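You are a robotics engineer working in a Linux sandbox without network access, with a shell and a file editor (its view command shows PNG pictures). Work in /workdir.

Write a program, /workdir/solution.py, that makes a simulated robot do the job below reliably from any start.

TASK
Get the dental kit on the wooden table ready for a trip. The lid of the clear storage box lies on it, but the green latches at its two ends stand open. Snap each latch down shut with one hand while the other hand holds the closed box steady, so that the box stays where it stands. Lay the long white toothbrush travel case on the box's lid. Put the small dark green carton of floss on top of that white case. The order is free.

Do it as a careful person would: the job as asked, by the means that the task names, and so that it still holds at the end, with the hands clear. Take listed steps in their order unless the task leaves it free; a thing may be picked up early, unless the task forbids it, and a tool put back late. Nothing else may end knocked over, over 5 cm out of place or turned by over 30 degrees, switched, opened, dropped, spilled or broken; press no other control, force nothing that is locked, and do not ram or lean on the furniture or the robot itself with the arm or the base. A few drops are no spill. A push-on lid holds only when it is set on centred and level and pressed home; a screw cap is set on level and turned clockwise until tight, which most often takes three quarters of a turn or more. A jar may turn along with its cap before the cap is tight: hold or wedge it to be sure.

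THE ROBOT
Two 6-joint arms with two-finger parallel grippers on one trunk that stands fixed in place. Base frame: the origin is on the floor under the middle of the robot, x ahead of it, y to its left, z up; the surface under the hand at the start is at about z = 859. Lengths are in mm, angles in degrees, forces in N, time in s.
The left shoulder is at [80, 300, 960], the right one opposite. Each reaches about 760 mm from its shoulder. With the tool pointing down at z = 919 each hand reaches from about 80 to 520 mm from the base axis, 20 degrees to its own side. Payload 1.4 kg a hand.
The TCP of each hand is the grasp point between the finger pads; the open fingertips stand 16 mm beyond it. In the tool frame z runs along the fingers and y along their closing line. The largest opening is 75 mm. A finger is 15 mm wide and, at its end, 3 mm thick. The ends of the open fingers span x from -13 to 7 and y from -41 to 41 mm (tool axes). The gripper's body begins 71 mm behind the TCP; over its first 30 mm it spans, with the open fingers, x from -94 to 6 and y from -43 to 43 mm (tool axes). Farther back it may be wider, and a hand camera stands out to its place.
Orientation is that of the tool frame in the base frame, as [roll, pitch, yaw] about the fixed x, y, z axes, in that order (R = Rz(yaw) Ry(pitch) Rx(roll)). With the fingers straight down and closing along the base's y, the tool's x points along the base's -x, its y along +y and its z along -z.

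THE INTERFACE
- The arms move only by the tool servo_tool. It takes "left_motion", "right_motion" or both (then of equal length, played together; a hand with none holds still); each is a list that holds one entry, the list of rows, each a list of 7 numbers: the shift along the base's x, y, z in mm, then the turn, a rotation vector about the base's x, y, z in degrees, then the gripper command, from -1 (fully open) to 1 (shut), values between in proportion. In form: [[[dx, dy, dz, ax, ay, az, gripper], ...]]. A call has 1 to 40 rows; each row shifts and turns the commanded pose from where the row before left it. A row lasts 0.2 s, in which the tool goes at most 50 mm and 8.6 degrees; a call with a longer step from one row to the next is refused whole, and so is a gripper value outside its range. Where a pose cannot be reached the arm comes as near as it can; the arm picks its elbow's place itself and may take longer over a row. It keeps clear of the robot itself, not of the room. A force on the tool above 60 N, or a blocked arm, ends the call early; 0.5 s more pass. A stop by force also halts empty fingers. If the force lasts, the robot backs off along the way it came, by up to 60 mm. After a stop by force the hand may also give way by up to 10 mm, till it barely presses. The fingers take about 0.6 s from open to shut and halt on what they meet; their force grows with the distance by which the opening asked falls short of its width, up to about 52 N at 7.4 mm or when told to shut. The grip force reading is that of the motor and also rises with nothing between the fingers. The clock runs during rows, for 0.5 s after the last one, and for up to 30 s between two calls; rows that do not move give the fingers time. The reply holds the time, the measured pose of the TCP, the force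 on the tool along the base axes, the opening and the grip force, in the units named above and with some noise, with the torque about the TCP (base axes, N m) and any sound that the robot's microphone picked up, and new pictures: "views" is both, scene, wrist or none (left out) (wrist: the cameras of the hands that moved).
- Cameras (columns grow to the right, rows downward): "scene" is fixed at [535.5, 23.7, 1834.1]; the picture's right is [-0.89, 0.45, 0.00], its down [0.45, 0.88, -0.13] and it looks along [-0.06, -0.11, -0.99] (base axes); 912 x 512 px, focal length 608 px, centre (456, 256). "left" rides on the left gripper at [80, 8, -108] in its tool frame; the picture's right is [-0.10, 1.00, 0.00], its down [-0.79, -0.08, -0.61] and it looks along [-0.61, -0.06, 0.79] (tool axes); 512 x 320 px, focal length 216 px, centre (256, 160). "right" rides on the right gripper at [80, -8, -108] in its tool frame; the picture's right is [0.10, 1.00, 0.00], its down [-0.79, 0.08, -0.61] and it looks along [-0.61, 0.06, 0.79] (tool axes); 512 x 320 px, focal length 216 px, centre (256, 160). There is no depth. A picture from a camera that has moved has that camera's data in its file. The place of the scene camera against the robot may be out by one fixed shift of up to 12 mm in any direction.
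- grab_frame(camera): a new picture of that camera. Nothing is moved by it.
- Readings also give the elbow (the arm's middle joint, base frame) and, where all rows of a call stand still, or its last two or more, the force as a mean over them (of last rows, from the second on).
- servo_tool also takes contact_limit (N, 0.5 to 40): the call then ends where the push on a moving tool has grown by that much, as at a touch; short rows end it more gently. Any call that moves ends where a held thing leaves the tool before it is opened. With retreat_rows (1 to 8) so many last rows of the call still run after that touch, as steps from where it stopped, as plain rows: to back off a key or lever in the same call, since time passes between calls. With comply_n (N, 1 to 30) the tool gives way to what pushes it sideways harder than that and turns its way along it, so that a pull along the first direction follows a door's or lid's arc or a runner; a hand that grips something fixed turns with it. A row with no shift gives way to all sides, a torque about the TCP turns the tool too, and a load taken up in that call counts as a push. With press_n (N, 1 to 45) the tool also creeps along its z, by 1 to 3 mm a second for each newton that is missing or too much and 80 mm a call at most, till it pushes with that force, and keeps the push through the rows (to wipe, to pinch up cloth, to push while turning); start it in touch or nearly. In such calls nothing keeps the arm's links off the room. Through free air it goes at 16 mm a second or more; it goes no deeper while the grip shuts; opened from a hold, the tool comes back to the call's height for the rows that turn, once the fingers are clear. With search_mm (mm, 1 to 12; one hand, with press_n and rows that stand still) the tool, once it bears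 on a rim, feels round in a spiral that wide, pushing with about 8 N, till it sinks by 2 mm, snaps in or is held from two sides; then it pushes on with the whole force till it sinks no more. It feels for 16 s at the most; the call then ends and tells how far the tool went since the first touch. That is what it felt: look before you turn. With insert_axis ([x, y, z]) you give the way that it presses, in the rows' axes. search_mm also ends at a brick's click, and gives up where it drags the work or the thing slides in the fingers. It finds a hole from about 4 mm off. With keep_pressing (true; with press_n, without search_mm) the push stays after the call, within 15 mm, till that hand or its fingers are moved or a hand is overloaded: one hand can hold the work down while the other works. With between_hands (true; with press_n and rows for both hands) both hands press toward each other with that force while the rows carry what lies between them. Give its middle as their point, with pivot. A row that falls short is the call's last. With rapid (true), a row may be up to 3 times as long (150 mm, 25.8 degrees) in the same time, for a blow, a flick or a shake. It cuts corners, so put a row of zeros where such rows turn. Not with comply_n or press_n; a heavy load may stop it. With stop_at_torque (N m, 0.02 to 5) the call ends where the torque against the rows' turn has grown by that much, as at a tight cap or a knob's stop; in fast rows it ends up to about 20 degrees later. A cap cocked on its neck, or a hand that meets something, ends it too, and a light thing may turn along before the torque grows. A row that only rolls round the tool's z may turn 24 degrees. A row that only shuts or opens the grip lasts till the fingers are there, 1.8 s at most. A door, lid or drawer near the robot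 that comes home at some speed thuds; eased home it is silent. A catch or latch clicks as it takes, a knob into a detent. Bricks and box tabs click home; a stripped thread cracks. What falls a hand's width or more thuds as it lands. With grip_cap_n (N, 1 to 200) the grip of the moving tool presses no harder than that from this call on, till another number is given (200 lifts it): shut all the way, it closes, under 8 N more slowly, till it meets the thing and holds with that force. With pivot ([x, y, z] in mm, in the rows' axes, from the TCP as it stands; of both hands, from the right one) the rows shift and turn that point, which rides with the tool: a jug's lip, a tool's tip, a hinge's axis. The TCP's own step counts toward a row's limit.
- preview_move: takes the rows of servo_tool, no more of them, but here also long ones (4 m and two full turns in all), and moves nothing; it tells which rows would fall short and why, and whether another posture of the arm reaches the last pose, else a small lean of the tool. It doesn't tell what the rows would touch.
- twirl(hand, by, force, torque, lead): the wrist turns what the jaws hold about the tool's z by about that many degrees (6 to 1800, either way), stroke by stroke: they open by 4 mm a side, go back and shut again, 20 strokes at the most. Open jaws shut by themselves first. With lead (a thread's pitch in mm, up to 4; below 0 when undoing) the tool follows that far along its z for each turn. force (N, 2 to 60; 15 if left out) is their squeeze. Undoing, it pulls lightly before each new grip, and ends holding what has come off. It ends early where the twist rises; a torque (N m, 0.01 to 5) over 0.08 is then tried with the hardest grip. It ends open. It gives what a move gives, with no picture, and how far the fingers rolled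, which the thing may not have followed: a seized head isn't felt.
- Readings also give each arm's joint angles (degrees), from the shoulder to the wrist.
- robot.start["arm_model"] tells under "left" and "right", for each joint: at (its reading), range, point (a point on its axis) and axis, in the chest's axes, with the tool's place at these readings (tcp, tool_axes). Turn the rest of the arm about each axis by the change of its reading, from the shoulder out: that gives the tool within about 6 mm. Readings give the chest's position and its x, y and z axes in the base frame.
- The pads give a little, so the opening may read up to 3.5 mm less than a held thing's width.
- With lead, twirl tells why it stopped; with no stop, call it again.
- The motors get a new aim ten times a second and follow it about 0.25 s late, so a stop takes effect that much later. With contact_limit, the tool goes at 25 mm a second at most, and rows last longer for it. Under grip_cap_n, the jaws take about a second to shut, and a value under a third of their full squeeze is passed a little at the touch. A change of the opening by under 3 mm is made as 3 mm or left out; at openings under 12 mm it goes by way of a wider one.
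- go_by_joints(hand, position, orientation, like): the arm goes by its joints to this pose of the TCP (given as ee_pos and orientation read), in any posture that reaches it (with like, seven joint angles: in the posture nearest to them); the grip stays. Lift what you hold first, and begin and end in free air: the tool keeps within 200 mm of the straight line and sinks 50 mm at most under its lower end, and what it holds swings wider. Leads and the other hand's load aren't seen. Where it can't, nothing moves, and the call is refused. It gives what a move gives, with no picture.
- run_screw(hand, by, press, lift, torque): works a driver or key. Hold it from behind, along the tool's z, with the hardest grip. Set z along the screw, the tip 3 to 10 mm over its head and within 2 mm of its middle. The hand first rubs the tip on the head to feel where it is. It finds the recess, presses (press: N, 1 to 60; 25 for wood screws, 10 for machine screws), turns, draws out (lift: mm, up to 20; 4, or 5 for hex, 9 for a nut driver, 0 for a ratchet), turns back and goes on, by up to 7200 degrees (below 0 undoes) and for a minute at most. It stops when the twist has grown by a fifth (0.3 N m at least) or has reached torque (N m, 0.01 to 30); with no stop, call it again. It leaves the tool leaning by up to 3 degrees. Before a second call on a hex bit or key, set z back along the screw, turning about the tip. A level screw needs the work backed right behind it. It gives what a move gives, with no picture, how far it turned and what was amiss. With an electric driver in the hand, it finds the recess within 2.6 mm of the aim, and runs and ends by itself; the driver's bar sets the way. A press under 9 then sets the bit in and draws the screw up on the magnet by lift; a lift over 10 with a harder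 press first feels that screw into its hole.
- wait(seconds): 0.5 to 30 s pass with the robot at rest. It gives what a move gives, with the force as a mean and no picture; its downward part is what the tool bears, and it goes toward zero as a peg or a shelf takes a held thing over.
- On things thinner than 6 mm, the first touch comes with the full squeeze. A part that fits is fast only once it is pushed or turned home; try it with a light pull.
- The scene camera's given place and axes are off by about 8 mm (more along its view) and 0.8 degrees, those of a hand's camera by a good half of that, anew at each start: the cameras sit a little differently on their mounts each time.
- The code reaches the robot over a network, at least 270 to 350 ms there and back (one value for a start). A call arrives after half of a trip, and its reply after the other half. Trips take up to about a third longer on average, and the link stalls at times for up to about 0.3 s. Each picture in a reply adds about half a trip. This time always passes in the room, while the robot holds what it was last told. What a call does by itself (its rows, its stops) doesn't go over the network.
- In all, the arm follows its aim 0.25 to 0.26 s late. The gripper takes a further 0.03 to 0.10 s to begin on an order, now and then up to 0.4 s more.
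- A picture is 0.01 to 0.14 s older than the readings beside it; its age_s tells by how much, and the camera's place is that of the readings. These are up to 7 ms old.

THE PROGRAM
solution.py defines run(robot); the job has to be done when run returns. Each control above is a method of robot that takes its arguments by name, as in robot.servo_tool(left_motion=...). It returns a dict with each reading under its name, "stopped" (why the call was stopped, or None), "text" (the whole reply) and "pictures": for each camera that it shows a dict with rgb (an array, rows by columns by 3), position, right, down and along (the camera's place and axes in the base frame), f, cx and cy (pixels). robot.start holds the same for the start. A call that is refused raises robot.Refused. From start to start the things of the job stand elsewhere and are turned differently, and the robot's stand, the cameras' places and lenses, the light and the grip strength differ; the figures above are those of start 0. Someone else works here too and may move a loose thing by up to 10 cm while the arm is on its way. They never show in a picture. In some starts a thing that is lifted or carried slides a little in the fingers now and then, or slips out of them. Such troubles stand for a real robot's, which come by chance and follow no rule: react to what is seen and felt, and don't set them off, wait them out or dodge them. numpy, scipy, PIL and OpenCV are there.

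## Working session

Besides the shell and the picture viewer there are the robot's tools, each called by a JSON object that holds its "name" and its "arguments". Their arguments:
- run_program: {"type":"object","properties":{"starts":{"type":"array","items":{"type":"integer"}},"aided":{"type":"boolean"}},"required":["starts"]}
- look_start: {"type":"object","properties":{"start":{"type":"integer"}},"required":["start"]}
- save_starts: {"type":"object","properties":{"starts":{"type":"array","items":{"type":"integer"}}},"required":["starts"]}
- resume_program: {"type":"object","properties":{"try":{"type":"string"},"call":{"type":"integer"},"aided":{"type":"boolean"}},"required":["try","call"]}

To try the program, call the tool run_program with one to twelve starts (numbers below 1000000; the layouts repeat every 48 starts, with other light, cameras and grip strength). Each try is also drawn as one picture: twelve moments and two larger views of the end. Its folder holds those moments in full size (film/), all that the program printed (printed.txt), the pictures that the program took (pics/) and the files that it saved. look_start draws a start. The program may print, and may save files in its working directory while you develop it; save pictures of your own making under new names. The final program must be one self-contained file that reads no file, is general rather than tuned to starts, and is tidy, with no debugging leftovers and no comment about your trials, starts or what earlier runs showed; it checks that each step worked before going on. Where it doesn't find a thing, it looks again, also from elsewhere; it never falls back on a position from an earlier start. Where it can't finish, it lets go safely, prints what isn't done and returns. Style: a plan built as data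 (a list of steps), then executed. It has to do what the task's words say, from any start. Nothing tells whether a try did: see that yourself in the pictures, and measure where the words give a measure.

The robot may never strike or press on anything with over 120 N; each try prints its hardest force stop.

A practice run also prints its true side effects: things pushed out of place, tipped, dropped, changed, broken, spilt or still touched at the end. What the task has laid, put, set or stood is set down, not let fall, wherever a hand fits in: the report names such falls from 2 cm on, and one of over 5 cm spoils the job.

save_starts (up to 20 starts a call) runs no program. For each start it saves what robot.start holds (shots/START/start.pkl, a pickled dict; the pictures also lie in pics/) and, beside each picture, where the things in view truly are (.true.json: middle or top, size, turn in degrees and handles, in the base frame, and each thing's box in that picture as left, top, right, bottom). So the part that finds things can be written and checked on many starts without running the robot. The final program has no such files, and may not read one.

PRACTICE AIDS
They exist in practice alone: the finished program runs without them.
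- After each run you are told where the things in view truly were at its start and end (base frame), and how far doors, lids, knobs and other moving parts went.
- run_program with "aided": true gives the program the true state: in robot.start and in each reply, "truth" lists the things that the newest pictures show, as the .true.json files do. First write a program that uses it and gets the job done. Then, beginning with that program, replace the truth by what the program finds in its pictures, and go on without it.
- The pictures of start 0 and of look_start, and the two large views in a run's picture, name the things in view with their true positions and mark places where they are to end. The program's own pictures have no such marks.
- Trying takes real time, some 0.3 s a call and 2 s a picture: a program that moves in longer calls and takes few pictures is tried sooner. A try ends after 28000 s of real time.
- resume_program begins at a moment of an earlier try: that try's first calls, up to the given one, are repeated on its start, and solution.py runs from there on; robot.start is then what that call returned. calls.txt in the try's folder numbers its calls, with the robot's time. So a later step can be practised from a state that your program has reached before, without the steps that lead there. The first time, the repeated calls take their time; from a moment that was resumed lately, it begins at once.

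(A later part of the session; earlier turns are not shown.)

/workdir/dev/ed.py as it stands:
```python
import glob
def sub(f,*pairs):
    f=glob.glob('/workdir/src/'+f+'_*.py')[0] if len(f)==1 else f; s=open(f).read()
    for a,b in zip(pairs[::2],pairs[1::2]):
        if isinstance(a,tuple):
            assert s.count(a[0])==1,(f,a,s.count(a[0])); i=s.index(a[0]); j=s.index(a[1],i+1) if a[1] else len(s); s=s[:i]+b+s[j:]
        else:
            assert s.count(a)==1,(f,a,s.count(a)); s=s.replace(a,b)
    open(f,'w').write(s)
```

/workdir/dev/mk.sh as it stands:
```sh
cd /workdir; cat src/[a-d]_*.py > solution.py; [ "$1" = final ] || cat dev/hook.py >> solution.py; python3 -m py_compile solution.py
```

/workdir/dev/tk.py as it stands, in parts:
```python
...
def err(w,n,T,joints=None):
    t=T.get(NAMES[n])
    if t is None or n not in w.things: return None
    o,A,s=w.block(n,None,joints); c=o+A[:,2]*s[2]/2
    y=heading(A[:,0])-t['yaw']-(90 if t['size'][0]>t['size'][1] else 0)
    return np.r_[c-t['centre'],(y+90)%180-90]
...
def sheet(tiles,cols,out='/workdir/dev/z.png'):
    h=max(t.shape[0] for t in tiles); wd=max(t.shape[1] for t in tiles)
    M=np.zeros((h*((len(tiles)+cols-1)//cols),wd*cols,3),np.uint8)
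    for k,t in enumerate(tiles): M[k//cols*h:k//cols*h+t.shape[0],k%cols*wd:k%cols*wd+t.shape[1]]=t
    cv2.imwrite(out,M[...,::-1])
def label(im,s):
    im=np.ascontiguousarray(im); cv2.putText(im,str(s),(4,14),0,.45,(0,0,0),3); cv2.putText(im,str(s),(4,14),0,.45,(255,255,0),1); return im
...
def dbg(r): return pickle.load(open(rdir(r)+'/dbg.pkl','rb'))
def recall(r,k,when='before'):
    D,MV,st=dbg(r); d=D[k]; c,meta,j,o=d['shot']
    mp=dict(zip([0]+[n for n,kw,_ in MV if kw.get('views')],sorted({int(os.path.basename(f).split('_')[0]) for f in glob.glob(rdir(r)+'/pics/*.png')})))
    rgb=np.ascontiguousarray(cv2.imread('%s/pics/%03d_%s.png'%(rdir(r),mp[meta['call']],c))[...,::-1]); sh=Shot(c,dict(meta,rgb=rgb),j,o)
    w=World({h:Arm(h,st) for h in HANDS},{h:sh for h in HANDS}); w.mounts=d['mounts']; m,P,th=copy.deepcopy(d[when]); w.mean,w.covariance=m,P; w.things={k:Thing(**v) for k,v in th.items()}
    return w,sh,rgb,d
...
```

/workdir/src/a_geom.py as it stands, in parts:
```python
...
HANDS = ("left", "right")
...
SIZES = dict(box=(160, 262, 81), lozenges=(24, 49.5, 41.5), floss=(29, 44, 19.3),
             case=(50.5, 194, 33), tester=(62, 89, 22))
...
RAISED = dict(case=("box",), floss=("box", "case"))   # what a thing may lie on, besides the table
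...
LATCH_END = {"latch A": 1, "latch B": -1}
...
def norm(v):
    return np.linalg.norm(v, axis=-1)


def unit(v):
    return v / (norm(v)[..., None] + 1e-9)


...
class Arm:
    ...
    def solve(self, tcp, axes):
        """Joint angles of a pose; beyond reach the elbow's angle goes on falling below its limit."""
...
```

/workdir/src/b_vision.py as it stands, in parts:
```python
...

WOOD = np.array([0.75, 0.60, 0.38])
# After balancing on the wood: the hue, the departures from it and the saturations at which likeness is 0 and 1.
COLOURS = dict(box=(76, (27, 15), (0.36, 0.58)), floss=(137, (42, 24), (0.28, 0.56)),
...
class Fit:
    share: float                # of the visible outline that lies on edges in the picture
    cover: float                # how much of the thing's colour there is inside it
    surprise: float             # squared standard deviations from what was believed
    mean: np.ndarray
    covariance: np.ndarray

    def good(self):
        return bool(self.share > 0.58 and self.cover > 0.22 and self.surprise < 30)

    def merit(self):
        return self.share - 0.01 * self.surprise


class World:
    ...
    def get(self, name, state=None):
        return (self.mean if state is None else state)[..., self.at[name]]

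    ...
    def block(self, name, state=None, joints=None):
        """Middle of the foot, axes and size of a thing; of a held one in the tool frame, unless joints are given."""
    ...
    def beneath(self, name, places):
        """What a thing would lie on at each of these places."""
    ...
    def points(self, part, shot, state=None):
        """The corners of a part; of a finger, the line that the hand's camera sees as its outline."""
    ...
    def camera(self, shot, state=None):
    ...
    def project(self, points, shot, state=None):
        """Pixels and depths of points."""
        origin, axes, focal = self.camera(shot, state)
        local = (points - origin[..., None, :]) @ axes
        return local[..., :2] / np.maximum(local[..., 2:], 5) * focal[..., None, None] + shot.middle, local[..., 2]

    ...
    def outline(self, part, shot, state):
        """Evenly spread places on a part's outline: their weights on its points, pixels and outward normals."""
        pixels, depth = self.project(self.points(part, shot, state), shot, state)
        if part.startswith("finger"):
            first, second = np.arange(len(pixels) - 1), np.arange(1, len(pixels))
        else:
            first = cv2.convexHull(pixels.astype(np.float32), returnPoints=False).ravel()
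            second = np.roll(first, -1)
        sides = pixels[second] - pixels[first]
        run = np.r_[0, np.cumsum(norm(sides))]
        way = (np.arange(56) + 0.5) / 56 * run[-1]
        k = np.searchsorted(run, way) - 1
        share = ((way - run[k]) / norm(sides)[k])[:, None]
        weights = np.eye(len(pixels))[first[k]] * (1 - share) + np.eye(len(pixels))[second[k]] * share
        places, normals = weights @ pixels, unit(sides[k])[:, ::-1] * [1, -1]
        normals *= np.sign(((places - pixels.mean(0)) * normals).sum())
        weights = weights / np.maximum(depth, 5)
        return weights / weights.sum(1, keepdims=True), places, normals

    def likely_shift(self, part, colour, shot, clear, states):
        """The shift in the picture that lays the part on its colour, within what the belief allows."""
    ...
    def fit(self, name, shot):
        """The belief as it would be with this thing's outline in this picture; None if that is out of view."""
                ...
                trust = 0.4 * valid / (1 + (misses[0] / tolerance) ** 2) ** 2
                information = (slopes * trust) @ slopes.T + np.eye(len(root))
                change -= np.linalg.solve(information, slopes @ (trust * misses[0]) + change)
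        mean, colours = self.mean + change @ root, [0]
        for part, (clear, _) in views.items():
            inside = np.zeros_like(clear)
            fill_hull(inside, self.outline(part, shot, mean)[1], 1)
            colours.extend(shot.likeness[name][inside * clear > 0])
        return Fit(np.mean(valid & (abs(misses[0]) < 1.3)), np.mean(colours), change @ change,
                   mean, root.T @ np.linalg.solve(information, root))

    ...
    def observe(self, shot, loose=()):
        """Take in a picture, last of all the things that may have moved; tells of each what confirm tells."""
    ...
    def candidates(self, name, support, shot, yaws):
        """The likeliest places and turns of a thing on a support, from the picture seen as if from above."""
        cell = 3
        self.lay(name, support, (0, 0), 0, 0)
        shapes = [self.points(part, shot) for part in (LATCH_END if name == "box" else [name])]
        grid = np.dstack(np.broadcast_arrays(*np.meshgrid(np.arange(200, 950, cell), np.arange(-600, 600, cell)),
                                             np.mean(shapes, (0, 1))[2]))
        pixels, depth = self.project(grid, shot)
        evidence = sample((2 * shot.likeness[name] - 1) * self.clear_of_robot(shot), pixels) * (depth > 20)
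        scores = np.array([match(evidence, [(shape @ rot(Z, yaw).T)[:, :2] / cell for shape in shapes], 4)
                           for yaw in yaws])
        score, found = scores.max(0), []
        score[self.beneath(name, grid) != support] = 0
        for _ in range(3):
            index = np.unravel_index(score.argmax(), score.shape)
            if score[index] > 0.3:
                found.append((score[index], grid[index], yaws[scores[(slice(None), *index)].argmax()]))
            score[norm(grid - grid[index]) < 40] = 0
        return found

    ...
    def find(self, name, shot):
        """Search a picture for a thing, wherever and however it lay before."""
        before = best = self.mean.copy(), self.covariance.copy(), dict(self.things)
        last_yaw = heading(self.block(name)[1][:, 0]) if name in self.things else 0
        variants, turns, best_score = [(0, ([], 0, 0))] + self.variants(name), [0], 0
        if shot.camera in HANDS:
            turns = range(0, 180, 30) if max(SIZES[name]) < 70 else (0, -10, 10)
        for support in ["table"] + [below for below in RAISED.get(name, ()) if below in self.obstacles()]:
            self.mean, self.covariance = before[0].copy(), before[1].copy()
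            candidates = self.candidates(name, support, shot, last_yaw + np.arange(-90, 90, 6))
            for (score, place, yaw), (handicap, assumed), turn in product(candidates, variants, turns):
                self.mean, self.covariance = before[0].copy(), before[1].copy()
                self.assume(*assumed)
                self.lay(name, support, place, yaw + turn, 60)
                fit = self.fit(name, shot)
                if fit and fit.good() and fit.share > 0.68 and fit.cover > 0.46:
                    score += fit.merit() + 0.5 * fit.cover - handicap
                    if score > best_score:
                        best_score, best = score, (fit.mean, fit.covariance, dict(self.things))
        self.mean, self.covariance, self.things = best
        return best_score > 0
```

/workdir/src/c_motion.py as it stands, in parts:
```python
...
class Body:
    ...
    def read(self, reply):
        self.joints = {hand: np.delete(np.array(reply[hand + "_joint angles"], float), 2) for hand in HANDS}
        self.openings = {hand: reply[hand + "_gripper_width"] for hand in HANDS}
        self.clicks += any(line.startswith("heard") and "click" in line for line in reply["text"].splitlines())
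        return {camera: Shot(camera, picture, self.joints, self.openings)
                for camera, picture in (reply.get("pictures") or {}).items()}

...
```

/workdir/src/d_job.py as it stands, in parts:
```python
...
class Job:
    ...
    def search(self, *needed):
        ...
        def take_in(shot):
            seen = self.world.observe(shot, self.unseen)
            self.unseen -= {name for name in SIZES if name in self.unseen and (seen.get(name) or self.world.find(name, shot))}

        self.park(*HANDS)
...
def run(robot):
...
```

View /workdir/runs/018_start2/film.png

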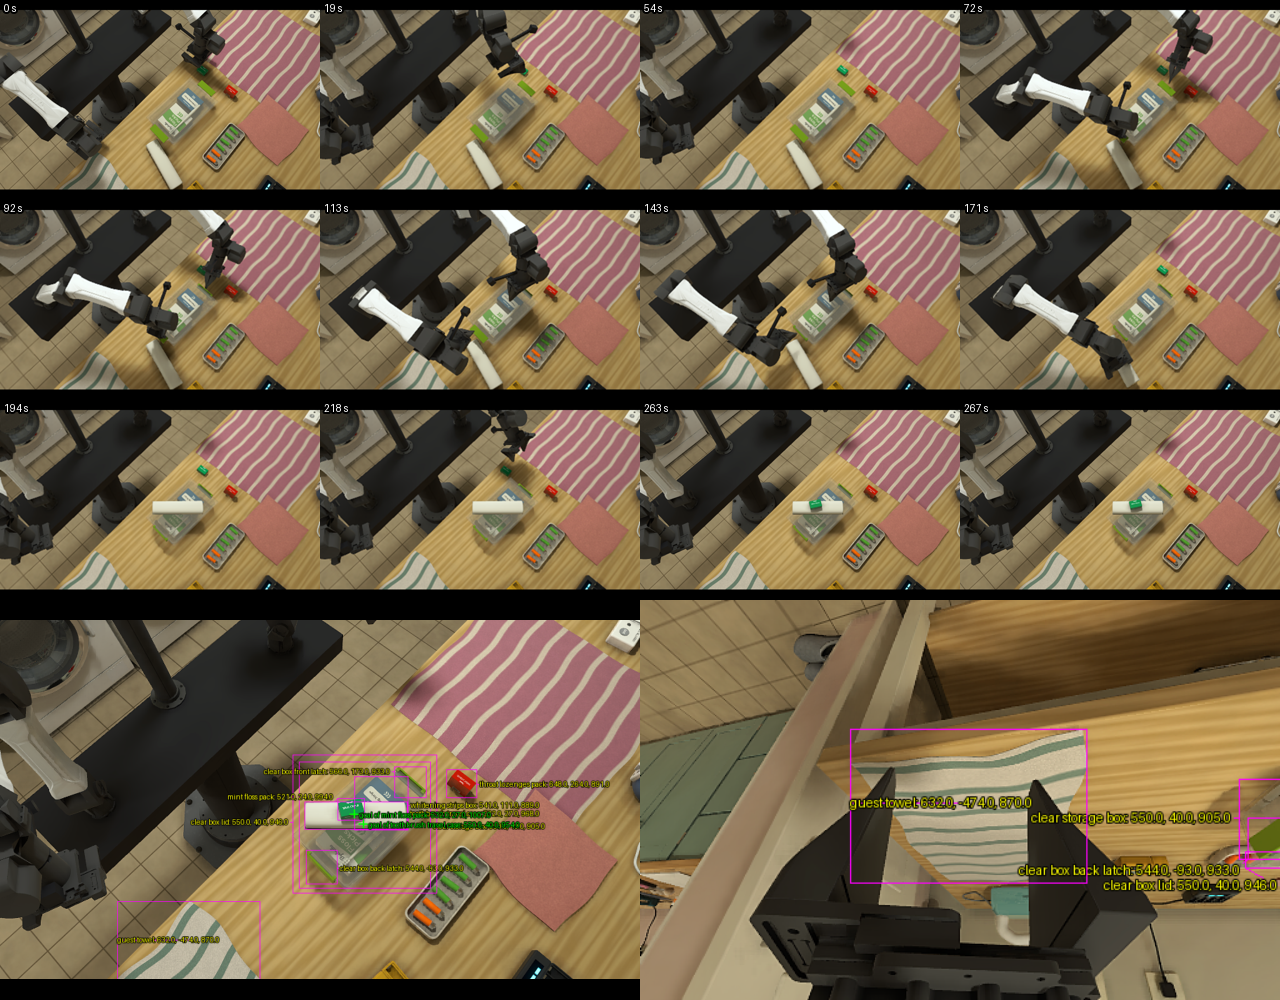

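```bash
cd /workdir/dev && sed -n '/release (.left/,$p' ../runs/018_start8/log.txt | cut -c1-170 | head -50; cat tk.py show.py | head -60
```

```text
release ('left', 'floss', 'case') #94 cpu 29
   go left #96 err [ 1.5  0.1 -0.3] F [ 5.7 -4.1  3.1]
search ('floss', 'case') #96 cpu 29
   32 observe #98 scene [{'box', 'case', 'lozenges', 'tester', 'floss'}]  bo!54/70/0 bo 62/79/0 lo 96/82/0 lo 96/82/0 fl 95/85/0 fl 95/84/0 ca 100/95/0 ca 100/94/0 te 97/
withdraw () #98 cpu 29
search ('box', 'case', 'floss') #98 cpu 29
   33 observe #99 scene [{'box', 'case', 'lozenges', 'tester', 'floss'}]  bo 59/81/0 bo 91/75/0 lo 95/82/0 lo 96/82/0 fl 95/84/0 fl 95/83/0 ca 100/94/0 ca 100/95/0 te 97/
   34 find #100 scene ['box']  bo 95/70/0 bo 97/71/0 True
TROUBLE the case is not on the box #100
make_safe () #100 cpu 31
withdraw () #101 cpu 31
search ('box', 'case', 'floss') #101 cpu 31
   35 observe #102 scene [{'box', 'case', 'lozenges', 'tester', 'floss'}]  bo 95/71/0 bo 96/70/0 lo 95/81/0 lo 95/81/0 fl 95/84/0 fl 95/83/0 ca 100/95/0 ca 100/94/0 
   36 find #102 scene ['case']  False
   37 find #102 scene ['tester']  False
   38 observe #104 left [{'case', 'tester'}] [1.5 0.6 2.5] lo 79/86/1 fl 95/72/2 ca 66/95/1 ca 81/97/0 
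   39 find #104 left ['case'] [0. 0. 0.] False
   40 find #104 left ['tester'] [0. 0. 0.] False
   41 observe #107 right [{'case', 'tester'}] [-0.7  0.5 -1.8] fi 99/90/0 bo!48/19/0 lo 97/68/0 fl 100/83/1 ca!55/86/1 ca!54/87/0 
   42 find #107 right ['case'] [ 0.  -0.   0.1] ca 80/93/1 ca 80/94/2 True
   43 find #107 right ['tester'] [0. 0. 0.] False
   44 find #109 scene ['box']  bo 97/74/11 bo 100/74/0 True
TROUBLE the case is not on the box #109
make_safe () #109 cpu 36
withdraw () #110 cpu 36
search ('box', 'case', 'floss') #110 cpu 36
   45 observe #111 scene [{'box', 'case', 'lozenges', 'tester', 'floss'}]  bo 100/70/0 bo 100/70/0 lo 95/82/0 lo 96/82/0 fl 70/91/0 fl!50/93/0 te 100/79/0 te 100/79/0 
   46 find #111 scene ['floss']  fl 86/91/0 fl 96/89/0 True
   47 find #111 scene ['case']  ca 100/84/0 True
   48 find #112 scene ['box']  bo 98/76/0 bo 100/74/0 True
TROUBLE the floss is not on the case #112
make_safe () #112 cpu 38
survey () #113 cpu 38
search ('box', 'case', 'floss') #113 cpu 38
   49 observe #114 scene [{'box', 'case', 'lozenges', 'tester', 'floss'}]  bo 100/70/0 bo 100/70/0 lo 95/82/0 lo 95/82/0 fl 96/89/0 fl 96/89/0 ca 100/85/0 ca 100/84/0 te 
   50 find #114 scene ['floss']  fl 79/90/0 fl 95/84/0 True
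   51 observe #116 left [['floss']] [-1.4 -2.5 -4.2] bo 88/62/4 ca 93/100/0 te 79/77/5 fl 95/85/0 fl 95/84/0 
   52 observe #118 left [['floss']] [-1.3 -0.9  2.5] bo 70/65/2 ca!52/79/0 te!48/72/2 fl 95/74/1 fl 95/74/0 
   53 observe #121 right [['floss']] [ 2.5 -0.5 -0. ] fi 80/84/0 bo 88/73/2 lo 92/89/4 ca 90/99/0 te 100/94/0 fl 100/88/3 fl 100/87/0 
   54 observe #123 right [['floss']] [-1.2 -0.8 -2.1] fi 97/90/0 bo 88/41/1 lo 91/82/0 ca 89/98/1 fl 100/91/0 fl 100/91/0 
shut_latch ('latch A',) #124 cpu 41
shut_latch ('latch B',) #124 cpu 41
put ('case', 'box') #124 cpu 41
put ('floss', 'case') #124 cpu 41
withdraw () #124 cpu 41
search ('box', 'case', 'floss') #124 cpu 41
   55 observe #125 scene [{'box', 'case', 'lozenges', 'tester', 'floss'}]  bo 100/80/0 bo 100/80/0 lo 95/82/0 lo 95/82/0 fl 95/84/0 fl 95/84/0 ca 100/94/0 ca 100/94/0 te 
   56 find #126 scene ['box']  bo 100/84/0 bo 100/75/0 True
END #126 cpu 42
import sys,pickle,json,time,glob,os
for _f in sorted(glob.glob('/workdir/src/[a-d]_*.py')): exec(compile(open(_f).read(),_f,'exec'))
np.set_printoptions(suppress=True,precision=1,linewidth=200)
NAMES={'box':'clear storage box','case':'toothbrush travel case','floss':'mint floss pack','lozenges':'throat lozenges pack','tester':'battery tester'}
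def shots_of(rep,last=None):
    r=rep if 'left_ee_pos' in rep else last
    j={h:np.delete(np.array(r[h+'_joint angles'],float),2) for h in HANDS}; o={h:r[h+'_gripper_width'] for h in HANDS}
    return {c:Shot(c,p,j,o) for c,p in rep.get('pictures',{}).items()}
def truth(rep):
    t=rep['truth']
    if isinstance(t,dict): t=t.get('things',t)
    return {x['name']:x for x in t}
def start_truth(i):
    T={}
    for c in('left','right','scene'): T.update({x['name']:x for x in json.load(open(f'/workdir/shots/{i}/pics/000_{c}.true.json'))['things']})
    return T
def err(w,n,T,joints=None):
    t=T.get(NAMES[n])
    if t is None or n not in w.things: return None
    o,A,s=w.block(n,None,joints); c=o+A[:,2]*s[2]/2
    y=heading(A[:,0])-t['yaw']-(90 if t['size'][0]>t['size'][1] else 0)
    return np.r_[c-t['centre'],(y+90)%180-90]
def draw(w,shot,rgb,k=1):
    im=rgb.copy(); cl=w.clear_of_robot(shot); im[...,2]=np.where(cl>0,im[...,2],np.minimum(im[...,2].astype(int)+50,255))
    im=cv2.resize(im,None,fx=k,fy=k,interpolation=cv2.INTER_CUBIC if k>1 else cv2.INTER_AREA)
    for p in [n for n in w.things if n!='box']+(list(LATCH_END) if 'box' in w.things else [])+(['finger A','finger B'] if shot.camera in HANDS else []):
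        px,d=w.project(w.points(p,shot),shot)
        if d.min()<10: continue
        q=(np.clip((px+.5)*k-.5,-3000,3000)*16).astype(np.int32); f=p.startswith('fi')
        cv2.polylines(im,[q if f else cv2.convexHull(q)],not f,(255,0,255),1,cv2.LINE_AA,4)
    return im
def sheet(tiles,cols,out='/workdir/dev/z.png'):
    h=max(t.shape[0] for t in tiles); wd=max(t.shape[1] for t in tiles)
    M=np.zeros((h*((len(tiles)+cols-1)//cols),wd*cols,3),np.uint8)
    for k,t in enumerate(tiles): M[k//cols*h:k//cols*h+t.shape[0],k%cols*wd:k%cols*wd+t.shape[1]]=t
    cv2.imwrite(out,M[...,::-1])
def label(im,s):
    im=np.ascontiguousarray(im); cv2.putText(im,str(s),(4,14),0,.45,(0,0,0),3); cv2.putText(im,str(s),(4,14),0,.45,(255,255,0),1); return im
def load(i):
    s=pickle.load(open(f'/workdir/shots/{i}/start.pkl','rb')); sh=shots_of(s)
    return s,sh,World({h:Arm(h,s) for h in HANDS},sh)
import functools,copy
def rdir(r): return r if os.path.isdir(r) else sorted(glob.glob('/workdir/runs/'+(r.replace(':','_start') if ':' in r else '*_start'+r)))[-1]
@functools.lru_cache(4)
def dbg(r): return pickle.load(open(rdir(r)+'/dbg.pkl','rb'))
def recall(r,k,when='before'):
    D,MV,st=dbg(r); d=D[k]; c,meta,j,o=d['shot']
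    mp=dict(zip([0]+[n for n,kw,_ in MV if kw.get('views')],sorted({int(os.path.basename(f).split('_')[0]) for f in glob.glob(rdir(r)+'/pics/*.png')})))
    rgb=np.ascontiguousarray(cv2.imread('%s/pics/%03d_%s.png'%(rdir(r),mp[meta['call']],c))[...,::-1]); sh=Shot(c,dict(meta,rgb=rgb),j,o)
    w=World({h:Arm(h,st) for h in HANDS},{h:sh for h in HANDS}); w.mounts=d['mounts']; m,P,th=copy.deepcopy(d[when]); w.mean,w.covariance=m,P; w.things={k:Thing(**v) for k,v in th.items()}
    return w,sh,rgb,d
def dots(w,sh,im,names,k):
    for n in names:
        if n not in w.things: continue
        for p in (LATCH_END if n=='box' else [n]):
            _,pl,nm=w.outline(p,sh,w.mean); fo,va,iv=w.edges(pl,nm,4,n,sh,w.clear_view(p,sh))
            for a,b,v,i in zip(pl,fo,va,iv):
                if i: cv2.circle(im,tuple(((b if v else a)*k+k/2).astype(int).tolist()),2,(0,80,255) if v else (255,0,0),-1)
    return im
from tk import *
```

```bash
cd /workdir/dev && cat show.py t8.py; python3 t8.py 018:8 10 50 | cut -c1-200
```

```text
from tk import *
# show.py cols scale redo|after|before run/k,k,k ...
cols,k,mode=int(sys.argv[1]),float(sys.argv[2]),sys.argv[3]; tiles=[]
for a in sys.argv[4:]:
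    r,ks=a.split('/')
    for i in map(int,ks.split(',')):
        w,sh,rgb,d=recall(r,i,'after' if mode=='after' else 'before')
        if mode=='redo':
            f0=w.fit; o=[]
            def fit(n,s,*a):
                f=f0(n,s,*a)
                if f: o.append('%s%s%.0f/%.0f/%.0f'%(n[:2],' ' if f.good() else '!',f.share*100,f.cover*100,f.surprise))
                return f
            w.fit=fit; w.observe(sh,*d['args']) if d['kind']=='observe' else w.find(d['args'][0],sh); print(r,i,*o)
        kk=k*1.5 if sh.camera=='scene' else k
        im=cv2.resize(rgb,None,fx=kk,fy=kk,interpolation=cv2.INTER_CUBIC) if mode=='raw' else dots(w,sh,draw(w,sh,rgb,kk),('box','case','floss'),kk)
        if sh.camera=='scene':
            c=(w.project(w.block('box')[0][None] if 'box' in w.things else np.array([[520,0,860.]]),sh)[0][0]*kk).astype(int); W,H=int(512*k),int(320*k)
            x=np.clip(c[0]-W//2,0,im.shape[1]-W); y=np.clip(c[1]-H//2,0,im.shape[0]-H); im=im[y:y+H,x:x+W]
        tiles.append(label(im,f'{r}/{i} {sh.camera}'))
sheet(tiles,cols)
from tk import *
D,MV,st=dbg(sys.argv[1])
for k in range(int(sys.argv[2]),min(int(sys.argv[3])+1,len(D))):
    w,sh,rgb,d=recall(sys.argv[1],k,'after')
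    print(k,sh.camera,*['%s:%s%s'%(n[:2],w.things[n].support[0],err(w,n,d['truth'],sh.joints).round().astype(int)) for n in('box','case','floss') if n in w.things and NAMES[n] in d['truth']])
10 left bo:t[13  2  9  0] ca:t[ 8 -1  3 -1] fl:t[10  0  3 -1]
11 right bo:t[13  1  8  0] ca:t[ 8 -3  2 -1] fl:t[ 9 -1  2  0]
12 right bo:t[14  2  6  0] ca:t[ 9 -2  0 -1] fl:t[12  0  0  0]
13 left bo:t[15  1  4 -1] ca:t[10 -2 -1 -1] fl:t[12  0 -2  0]
14 right bo:t[15  1  4  0] ca:t[10 -3 -1 -1] fl:t[12 -1 -2  0]
15 left bo:t[15  1  4  0] ca:t[10 -3 -2 -1] fl:t[12 -1 -2  0]
16 right bo:t[12  1  4 -1] ca:t[ 7 -3 -1 -1] fl:t[11 -1 -2  0]
17 left bo:t[14  0  4 -1] ca:t[ 8 -4 -1 -1] fl:t[13 -2 -2  0]
18 right bo:t[13  0  4 -1] ca:t[ 7 -4 -1 -1] fl:t[12 -2 -2  0]
19 right bo:t[13  0  4 -1] ca:t[ 6 -4 -1 -1] fl:t[12 -2 -2  0]
20 right bo:t[13  0  4 -1] ca:t[ 6 -4 -1 -1] fl:t[12 -2 -2  0]
21 right bo:t[13  0  4 -1] ca:t[ 5 -4 -1 -1] fl:t[12 -3 -2  0]
22 scene bo:t[13  0  5 -1] ca:r[ 6 -5  0  0] fl:t[12 -3 -1  0]
23 right bo:t[13  0  5 -1] ca:r[ 9 -4  3  0] fl:t[12 -3 -1  0]
24 right bo:t[13  0  5 -1] ca:r[ 9 -5  3 -1] fl:t[12 -3 -1  0]
25 scene bo:t[15 -3  5 -1] ca:b[ 8 -4 -1 -1] fl:t[12 -3 -1 -1]
26 left bo:t[15 -3  5 -1] ca:b[ 8 -4 -1 -1] fl:t[12 -3 -2 -1]
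27 left bo:t[16 -2  5 -1] ca:b[ 9 -4 -1 -1] fl:t[12 -3 -2 -1]
28 left bo:t[16 -2  5 -1] ca:b[ 9 -4 -1 -1] fl:t[12 -3 -2 -1]
29 scene bo:t[16 -3  5 -1] ca:b[ 9 -4 -1 -1] fl:l[12 -4 -2 -1]
30 left bo:t[16 -3  5 -1] ca:b[ 9 -4 -1 -1] fl:l[ 3 -3  9 -1]
31 left bo:t[16 -3  5 -1] ca:b[ 9 -4 -1 -1] fl:l[ 9 -6  4 -1]
32 scene bo:t[13 -1  4 -1] ca:b[ 9 -4 -1 -1] fl:c[10 -4 -3 -1]
33 scene bo:t[15 -3  4 -1] ca:b[ 9 -4 -2 -1] fl:c[10 -4 -3 -1]
34 scene bo:t[ 184 -210    4   -1] ca:b[ 9 -4 -1 -1] fl:c[10 -4 -3 -1]
35 scene bo:t[ 184 -210    4   -1] ca:b[ 9 -4 -2 -1] fl:c[10 -4 -3 -1]
36 scene bo:t[ 184 -210    4   -1] ca:b[ 9 -4 -2 -1] fl:c[10 -4 -3 -1]
37 scene bo:t[ 184 -210    4   -1] ca:b[ 9 -4 -2 -1] fl:c[10 -4 -3 -1]
38 left bo:t[ 184 -211    4   -1] ca:b[10 -5 -2 -1] fl:c[10 -4 -3 -1]
39 left bo:t[ 184 -211    4   -1] ca:b[10 -5 -2 -1] fl:c[10 -4 -3 -1]
40 left bo:t[ 184 -211    4   -1] ca:b[10 -5 -2 -1] fl:c[10 -4 -3 -1]
41 right bo:t[ 184 -210    5   -1] ca:b[10 -5 -1 -1] fl:c[10 -4 -2 -1]
42 right bo:t[ 184 -211    4   -1] ca:t[344 403 -82 -66] fl:c[ 10  -4 -83  -1]
43 right bo:t[ 184 -211    4   -1] ca:t[344 403 -82 -66] fl:c[ 10  -4 -83  -1]
44 scene bo:t[16 -4  4 -1] ca:t[344 403 -82 -66] fl:c[ 10  -4 -83  -1]
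45 scene bo:t[16 -4  4 -1] ca:t[343 403 -82 -66] fl:c[ 10  -4 -83  -1]
46 scene bo:t[16 -4  4 -1] ca:t[344 403 -82 -66] fl:b[ 11  -5 -36  -2]
47 scene bo:t[16 -4  4 -1] ca:b[10 -5 -1 -1] fl:b[ 11  -5 -36  -2]
48 scene bo:t[16 -4  4 -1] ca:b[10 -5 -1 -1] fl:b[ 11  -5 -36  -2]
49 scene bo:t[16 -4  4 -1] ca:b[10 -5 -1 -1] fl:b[ 11  -5 -36  -2]
50 scene bo:t[16 -4  4 -1] ca:b[10 -5 -1 -1] fl:c[10 -4 -2 -1]
```

```bash
cd /workdir/dev && python3 show.py 2 1.5 after 018:8/32,34,42,9
```

```text
(no output)
```

View /workdir/dev/z.png

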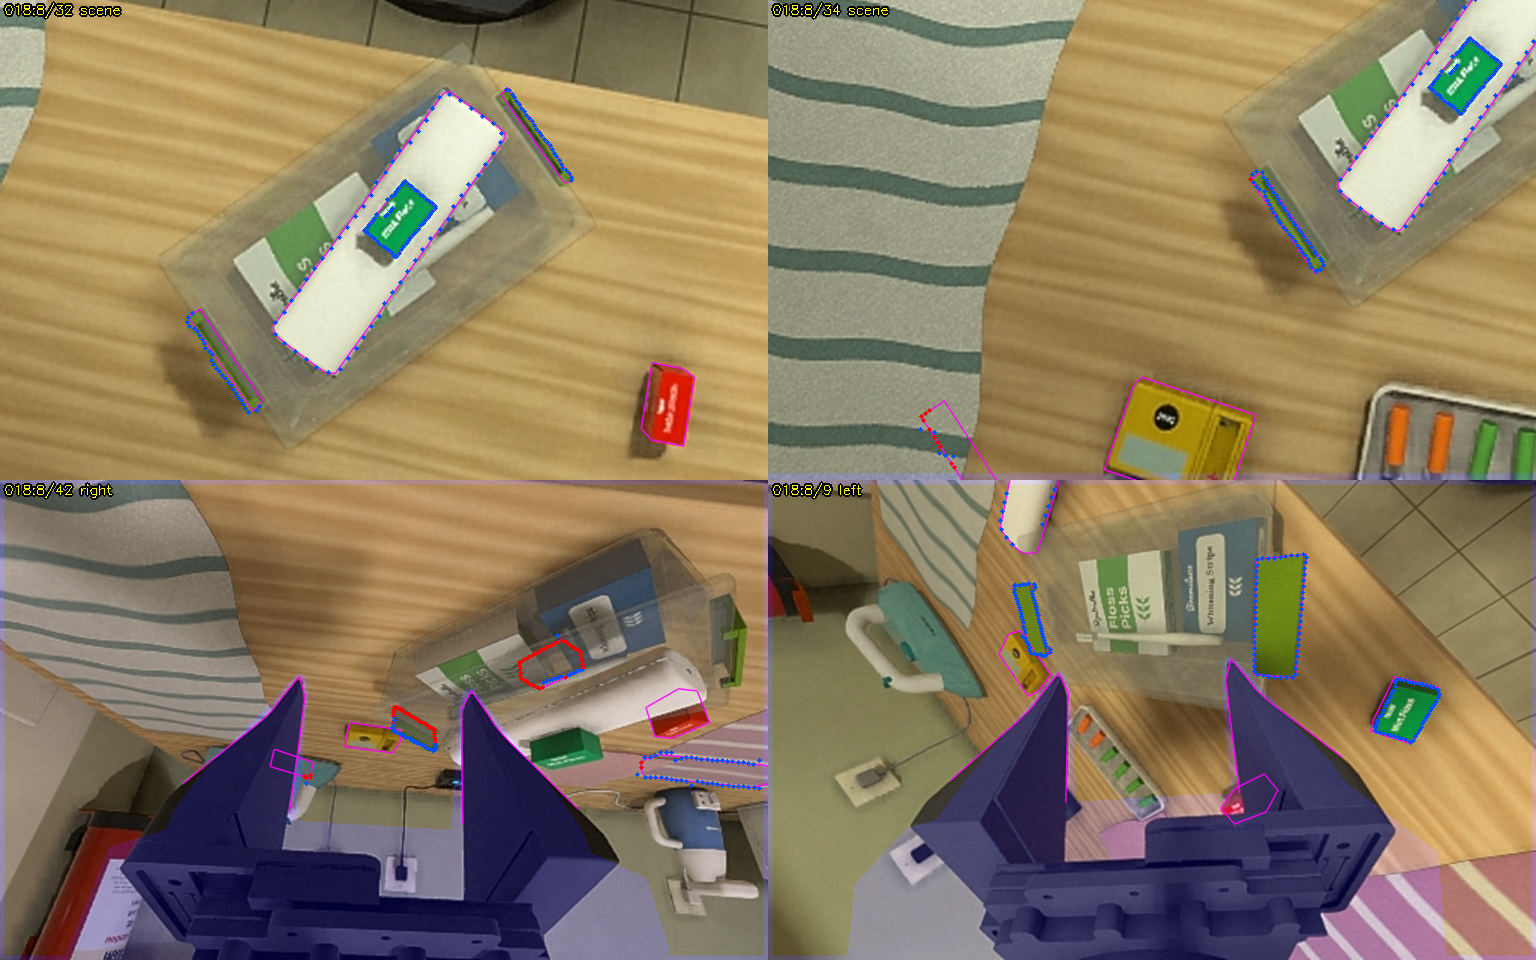

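```bash
cd /workdir/dev && cat > t27.py <<'E'
from tk import *
import re
for d in sorted(glob.glob('/workdir/runs/01[678]*')):
    D,MV,st=dbg(d); k=max(i for i,x in enumerate(D) if x['kind']=='find' and x['args']==['box'])
    L=open(d+'/log.txt').read(); sc=re.findall(r'observe #\d+ scene \[.*?\]\s+(bo.\d+)/\d+/\d+ (bo.\d+)',L)
    if k<15: continue
    w0=recall(d,k,'before')[0]; w=recall(d,k,'after')[0]
    print(d[14:],*[' '.join('%.0f'%x.get(l)[0] for l in LATCH_END)+' L%.0f |'%x.get('box')[7] for x in(w0,w)],' '.join(a[2:].strip()+'>'+b[2:].strip() for a,b in sc))
E
python3 t27.py; cat t1.py
```

```text
017_start11 3 0 L263 | 3 0 L263 | 87>85 86>88 90>93 90>93
017_start15 1 -0 L261 | 1 -1 L261 | 99>99 66>76 68>79 87>85 90>89 88>87 86>86 86>85 !31>93 94>93 93>87 92>93
017_start20 1 4 L262 | 1 4 L262 | 94>94 96>99 98>99 99>99
017_start35 3 1 L263 | 3 1 L263 | 94>94 94>94 94>93 94>93
017_start74 2 1 L261 | 10 -8 L261 | 73>75 71>70 77>77 79>75
018_start15 1 1 L262 | 12 -4 L262 | 65>65 64>64 72>78 77>76
018_start2 -1 1 L259 | -1 1 L259 | 97>92 92>95 96>95 96>96
018_start21 -2 -0 L264 | -2 -0 L264 | 97>97 100>100 100>100 100>100
018_start22 0 3 L262 | 1 3 L262 | 90>89 94>93 95>95 95>96
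018_start3 0 5 L260 | 0 5 L260 | 87>77 94>95 99>99 99>99
018_start33 0 -1 L262 | 0 -1 L262 | 97>94 100>96 100>100 100>100
018_start6 -0 -0 L262 | 5 12 L262 | 67>67 72>64 76>71 67>74
018_start8 11 -6 L260 | 11 -5 L260 | 72>72 62>94 !54>62 59>91 95>96 100>100 100>100 100>100
from tk import *
for i in map(int,sys.argv[1:]) if len(sys.argv)>1 else range(36):
    s,sh,w=load(i); T=start_truth(i); t=time.time(); o=[]
    for n in SIZES:
        ok=w.find(n,sh['scene']); e=err(w,n,T); o.append(n[:3]+(' -' if not ok else ' ?' if e is None else str(e.round().astype(int))))
    for h in HANDS:
        f=w.fit('fingers',sh[h]); o.append('%.2f/%.0f'%(f.share,f.surprise))
    print(i,*o,'%.1fs'%(time.time()-t))
```

```bash
cd /workdir/dev && cat > t28.py <<'E'
from tk import *
tiles=[]
for a in sys.argv[1:]:
    r,ks=a.split('/')
    for k in ks.split(','):
        l='latch '+k[-1]; w,sh,rgb,d=recall(r,int(k[:-1]),'after'); px=w.project(w.points(l,sh),sh)[0]; c=px.mean(0); R=max(abs(px-c).max()*1.25,20); s=190/R
        M=np.array([[s,0,190-s*c[0]],[0,s,190-s*c[1]]]); im=cv2.warpAffine(rgb,M,(380,380),flags=cv2.INTER_CUBIC)
        for p in px: cv2.circle(im,tuple((M@np.r_[p,1]).astype(int).tolist()),2,(255,0,255),-1)
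        tiles.append(label(im,a[:7]+k+sh.camera))
sheet(tiles,4)
E
python3 t28.py 018:8/25A,25B,26A,51A,52A,53B,54B,16A
```

```text
(no output)
```

View /workdir/dev/z.png

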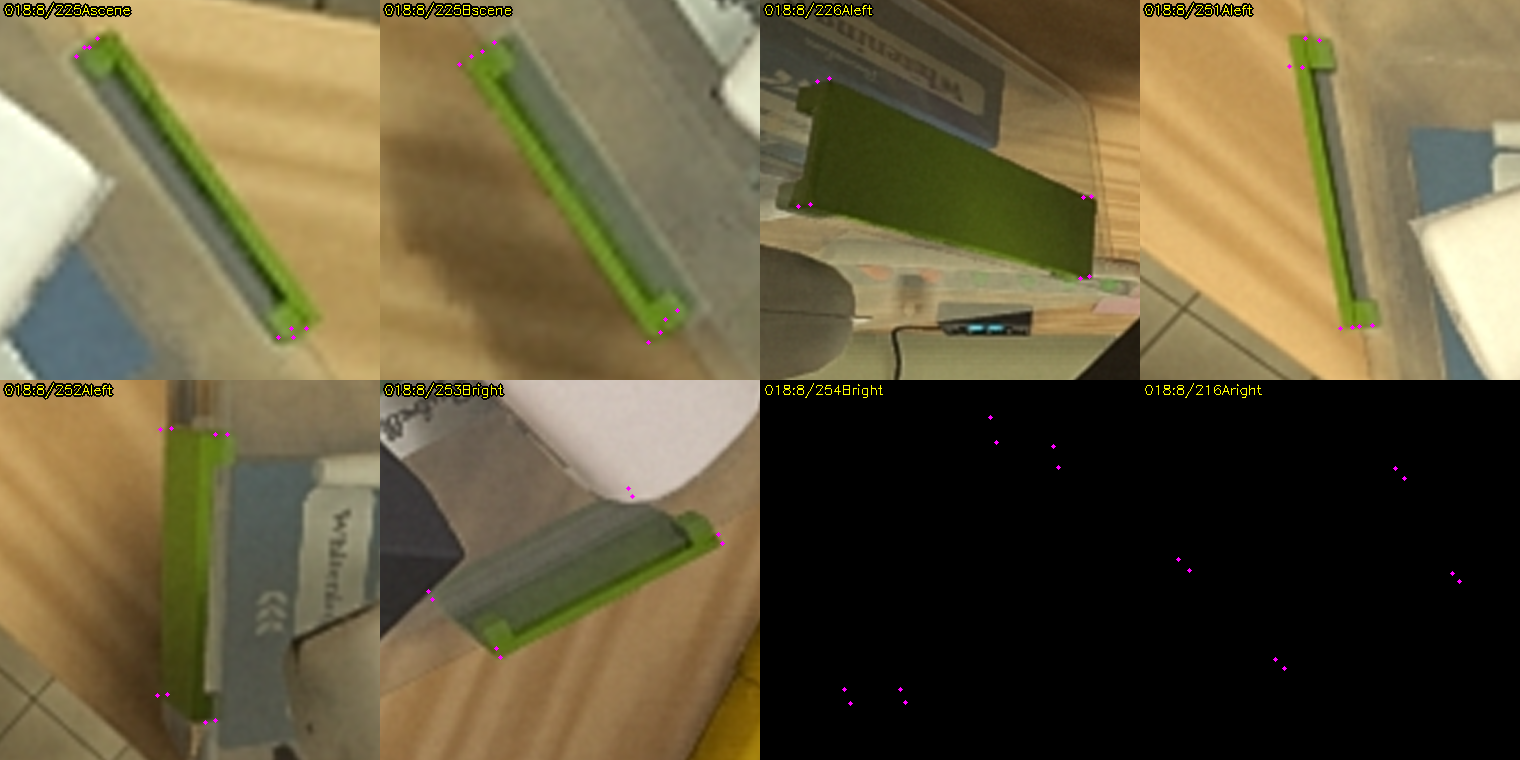

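```bash
cd /workdir/dev && cat > /tmp/e.py <<'E'
import sys; sys.path.insert(0,'/workdir/dev')
from ed import sub
sub('b','''    cover: float                # how much''','''    weakest: float              # the same of the whole outline, for the part that has least of it
    cover: float                # how much''',
'''        return Fit(np.mean(valid & (abs(misses[0]) < 1.3)), np.mean(colours), change @ change,
                   mean, root.T @ np.linalg.solve(information, root))''',
'''        hits = valid & (abs(misses[0]) < 1.3)
        owners = np.repeat(list(views), [len(target[-1]) for target in targets])
        return Fit(hits.mean(), min(hits[owners == part].sum() for part in parts) / OUTLINE_POINTS, np.mean(colours),
                   change @ change, mean, root.T @ np.linalg.solve(information, root))''',
'way = (np.arange(56) + 0.5) / 56 * run[-1]','way = (np.arange(OUTLINE_POINTS) + 0.5) / OUTLINE_POINTS * run[-1]',
'WOOD = np.array([0.75, 0.60, 0.38])\n','OUTLINE_POINTS = 56\nWOOD = np.array([0.75, 0.60, 0.38])\n',
'fit.share > 0.68 and fit.cover > 0.46:','fit.share > 0.68 and fit.weakest > 0.27 and fit.cover > 0.46:',
'''        score[self.beneath(name, grid) != support] = 0
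''','''        grazing = unit(self.camera(shot)[0] - grid)[..., 2] < 0.45
        score[grazing | (self.beneath(name, grid) != support)] = 0
''')
sub('d','''            self.unseen -= {name for name in SIZES if name in self.unseen and (seen.get(name) or self.world.find(name, shot))}
''','''            from_below = sorted(self.unseen, key=lambda name: (len(RAISED.get(name, ())), name))
            self.unseen -= {name for name in from_below if seen.get(name) or self.world.find(name, shot)}
''')
E
python3 /tmp/e.py; sh mk.sh; cat > t29.py <<'E'
"""redo every find of some runs; print those whose result differs"""
from tk import *
for d in sorted(sum((glob.glob('/workdir/runs/'+a) for a in sys.argv[1:]),[])):
    D,MV,st=dbg(d); o=[]; n_=0
    for k,x in enumerate(D):
        if x['kind']!='find': continue
        n=x['args'][0]; w,sh,_,_=recall(d,k); old=recall(d,k,'after')[0]; was=not np.array_equal(x['before'][0],x['after'][0]); ok=w.find(n,sh); n_+=1
        if ok!=was or ok and norm(w.block(n)[0]-old.block(n)[0])>4:
            e=[err(y,n,x['truth']) for y in(old,w)]; o.append('%d %s %s %s>%s %s'%(k,sh.camera,n,was,ok,[None if y is None else int(norm(y[:3])) for y in e]))
    print(d[14:],n_,*o,sep=' | ',flush=True)
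E
(python3 t29.py '018*' > /tmp/a.txt & python3 t29.py '017*' '016*' > /tmp/b.txt; wait); cat /tmp/a.txt /tmp/b.txt
```

```text
018_start15 | 6
018_start2 | 12 | 11 left tester True>False [None, None]
018_start21 | 6
018_start22 | 6
018_start3 | 11 | 11 left tester True>False [9, None]
018_start33 | 6
018_start6 | 7
018_start8 | 19 | 34 scene box True>True [279, 16] | 39 left case False>True [10, 551] | 42 right case True>False [535, 10]
016_start1 | 5
016_start11 | 5
016_start13 | 5
016_start20 | 5
016_start26 | 6
016_start9 | 6
017_start11 | 6
017_start15 | 7
017_start20 | 6
017_start35 | 7 | 16 right box True>False [22, 15]
017_start74 | 7
```

```bash
cd /workdir/dev && python3 show.py 2 1.4 redo 018:8/39 017:35/15 018:2/10,11 | cut -c1-400; grep -B3 -A3 '^   16 find' ../runs/017_start35/log.txt | cut -c1-200
```

```text
018:8 39 ca 77/86/1 ca!43/82/1 ca 61/78/0 ca!55/81/0 ca!43/81/1 ca!39/80/0 ca 84/88/0 ca!57/92/4 ca!55/81/0 ca 85/88/1 ca!31/88/1 ca!38/86/0 ca!49/85/0 ca 64/94/4 ca!55/81/2 ca 82/88/1 ca!30/88/0 ca!43/85/1
017:35 15 bo!55/89/3 bo!50/88/2
018:2 10 fi 98/89/0 bo 98/86/1 lo 91/73/1 fl 95/74/1 fl 95/74/1
018:2 11 te 64/67/0 te 68/68/0 te 62/69/1
shut_latch ('latch B',) #33 cpu 12
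   plan latch B right left 0 [ 75.2 -16.5 -25.2  24. ] [ -11.8    2.6   89.3   21.8 -178.9]
   15 observe #37 right [['box']] [0. 0. 0.] bo!55/89/3 bo!50/88/2 
   16 find #37 right ['box'] [ 0.5  0.7 -6.3] bo 90/93/3 bo 90/93/3 True
   17 observe #39 left [] [2.3 1.7 0.9] bo 77/84/2 
   go right #40 err [-2.   1.8  0.5] F [-2.5 -0.4  1.6]
   18 observe #41 right [] [ 0.1  0.4 -1.6] bo 88/84/2 
```

View /workdir/dev/z.png

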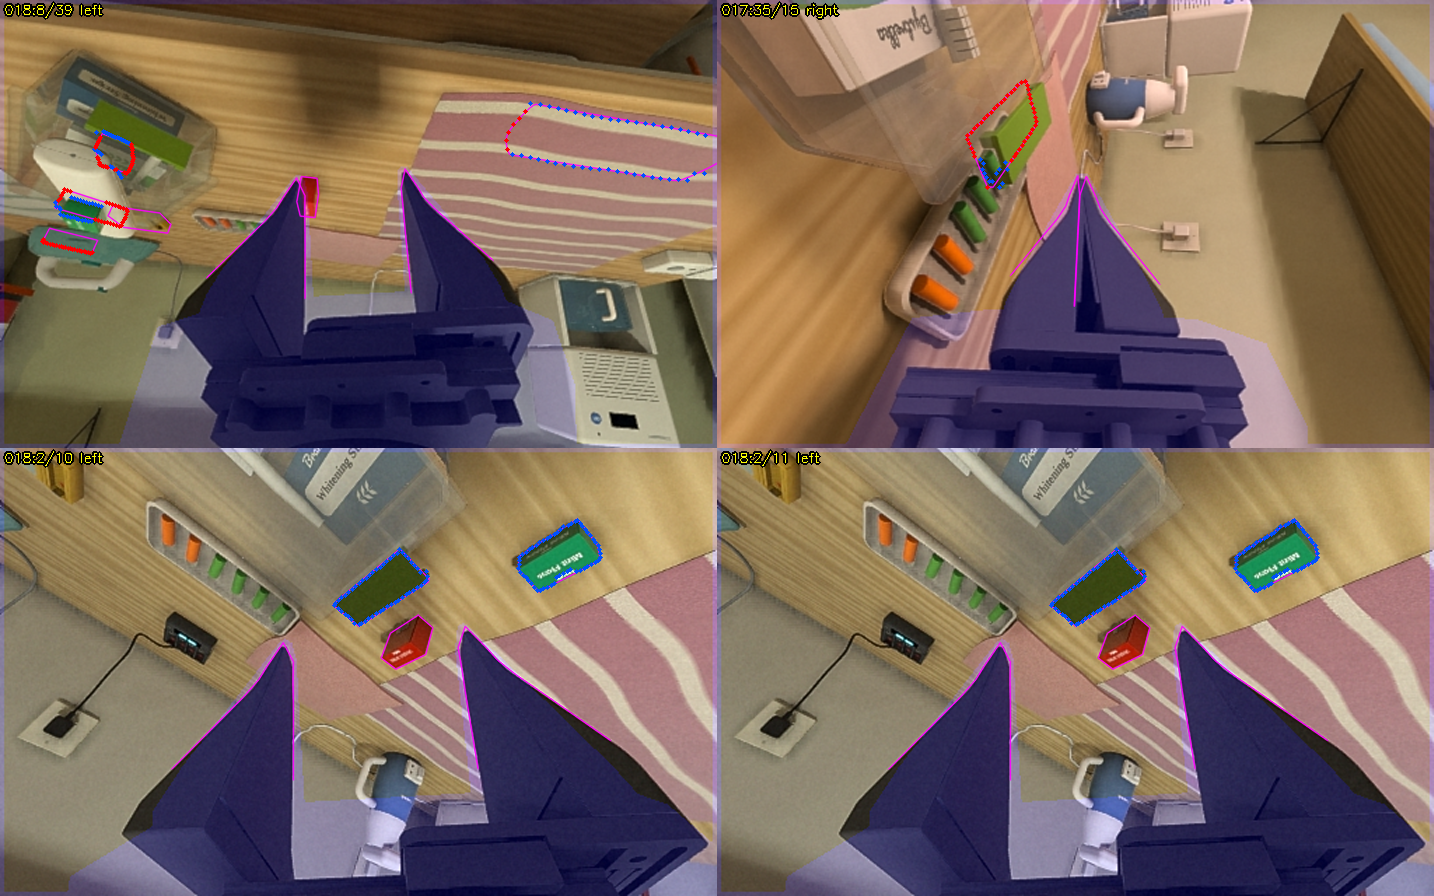

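```bash
cd /workdir/dev && cat > /tmp/e.py <<'E'
import sys; sys.path.insert(0,'/workdir/dev')
from ed import sub
sub('b','def fit(self, name, shot):','def fit(self, name, shot, offset=0):',
'views[part] = clear, self.likely_shift(part, name, shot, clear, self.mean + nudges)','views[part] = clear, self.likely_shift(part, name, shot, clear, self.mean + nudges) + offset',
'            if score[index] > 0.3:','            if score[index] > (0.45 if shot.camera in HANDS else 0.3):')
E
python3 /tmp/e.py; cat > t30.py <<'E'
from tk import *
for d in sorted(sum((glob.glob('/workdir/runs/'+a) for a in sys.argv[1:]),[])):
    D,MV,st=dbg(d); o=[]; N=0
    for k,x in enumerate(D):
        if x['kind']!='observe' or x['shot'][0]=='scene' or k>45: continue
        w,sh,_,_=recall(d,k); c0=w.confirm
        def confirm(n,s,m=False):
            global N
            f=w.fit(n,s); N+=bool(f) and n in('box','case','floss')
            if f and f.share<.72 and n in('box','case','floss'):
                g=max(filter(None,[f]+[w.fit(n,s,np.array(u)) for u in((5,0),(-5,0),(0,5),(0,-5))]),key=Fit.merit)
                o.append('%d%s%s %.0f/%.0f>%.0f/%.0f'%(k,n[0],'*'*m,f.share*100,f.surprise,g.share*100,g.surprise))
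            return c0(n,s,m)
        w.confirm=confirm; w.observe(sh,*x['args'])
    print(d[14:].replace('_start',':'),N,*o,sep=' | ',flush=True)
E
(python3 t30.py '018*' > /tmp/a.txt & python3 t30.py '017*' > /tmp/b.txt; wait); cat /tmp/a.txt /tmp/b.txt
```

```text
018:15 | 35 | 22c* 69/0>69/0 | 23c* 67/0>69/0 | 25c 42/0>42/0 | 26b 63/1>63/1 | 30c 71/1>71/1
018:2 | 41 | 24c* 58/0>96/1 | 25c* 58/0>58/0 | 28c 46/0>50/0 | 29f* 0/0>0/0 | 31c 52/0>52/0 | 35c 57/5>62/4 | 36c 40/4>40/4
018:21 | 37 | 8c 63/1>63/1 | 11c* 66/0>66/0 | 14c 55/0>57/0 | 20c* 61/1>64/2 | 22c* 45/0>47/1 | 23c* 38/0>41/1 | 25b 67/1>67/1 | 25c 59/1>59/1 | 26c 50/0>50/0 | 27f* 71/0>71/0 | 29c 29/1>29/1 | 30c 28/0>28/0
018:22 | 36 | 23c* 58/0>62/0 | 29c 59/1>59/1 | 30c 55/0>58/0
018:3 | 35 | 14f 62/0>64/0 | 15c 66/1>66/1 | 19b 69/0>69/0 | 24c* 34/0>38/0 | 25c* 40/0>40/0 | 32b 66/2>69/2 | 32c 46/7>46/7 | 33c 48/1>48/1
018:33 | 30
018:6 | 38 | 29f* 16/0>16/0 | 35c 65/1>67/1 | 36c 59/4>59/4
018:8 | 39 | 8f* 54/1>54/1 | 10c 65/0>65/0 | 24c* 71/1>74/1 | 26c 25/2>32/0 | 30c 47/0>53/1 | 31c 55/0>96/1 | 38c 66/1>66/1 | 41b 48/0>48/0 | 41c 55/1>57/1
017:11 | 35 | 8c 70/1>70/1 | 11c* 64/0>64/0 | 16c 65/0>65/0 | 25c 57/0>57/0 | 27b 62/1>79/1 | 29c 30/7>30/7 | 30c 41/2>45/2
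017:15 | 50 | 16c 56/0>56/0 | 31c* 65/0>68/0 | 32c* 70/0>70/0 | 34c 45/0>45/0 | 38c 70/1>70/1 | 39c 63/1>67/1 | 44c* 71/0>71/0
017:20 | 38 | 22f 67/0>67/0 | 25c 53/0>53/0 | 26b 63/0>63/0 | 29c 59/1>59/1 | 30c 46/1>49/1
017:35 | 35 | 15b* 55/3>89/4 | 23c* 70/0>70/0 | 24c* 70/0>70/0 | 26c 57/0>57/0 | 27c 39/0>39/0
017:74 | 40 | 12b* 62/6>79/14 | 14b 45/3>57/0 | 18b 67/0>68/0 | 18c* 0/0>0/0 | 20b 67/0>67/0 | 21b 70/1>71/1 | 27c 45/0>45/0 | 31b 71/4>71/4 | 31c 33/1>35/1 | 32b 41/0>81/1 | 32c 38/4>41/4
```

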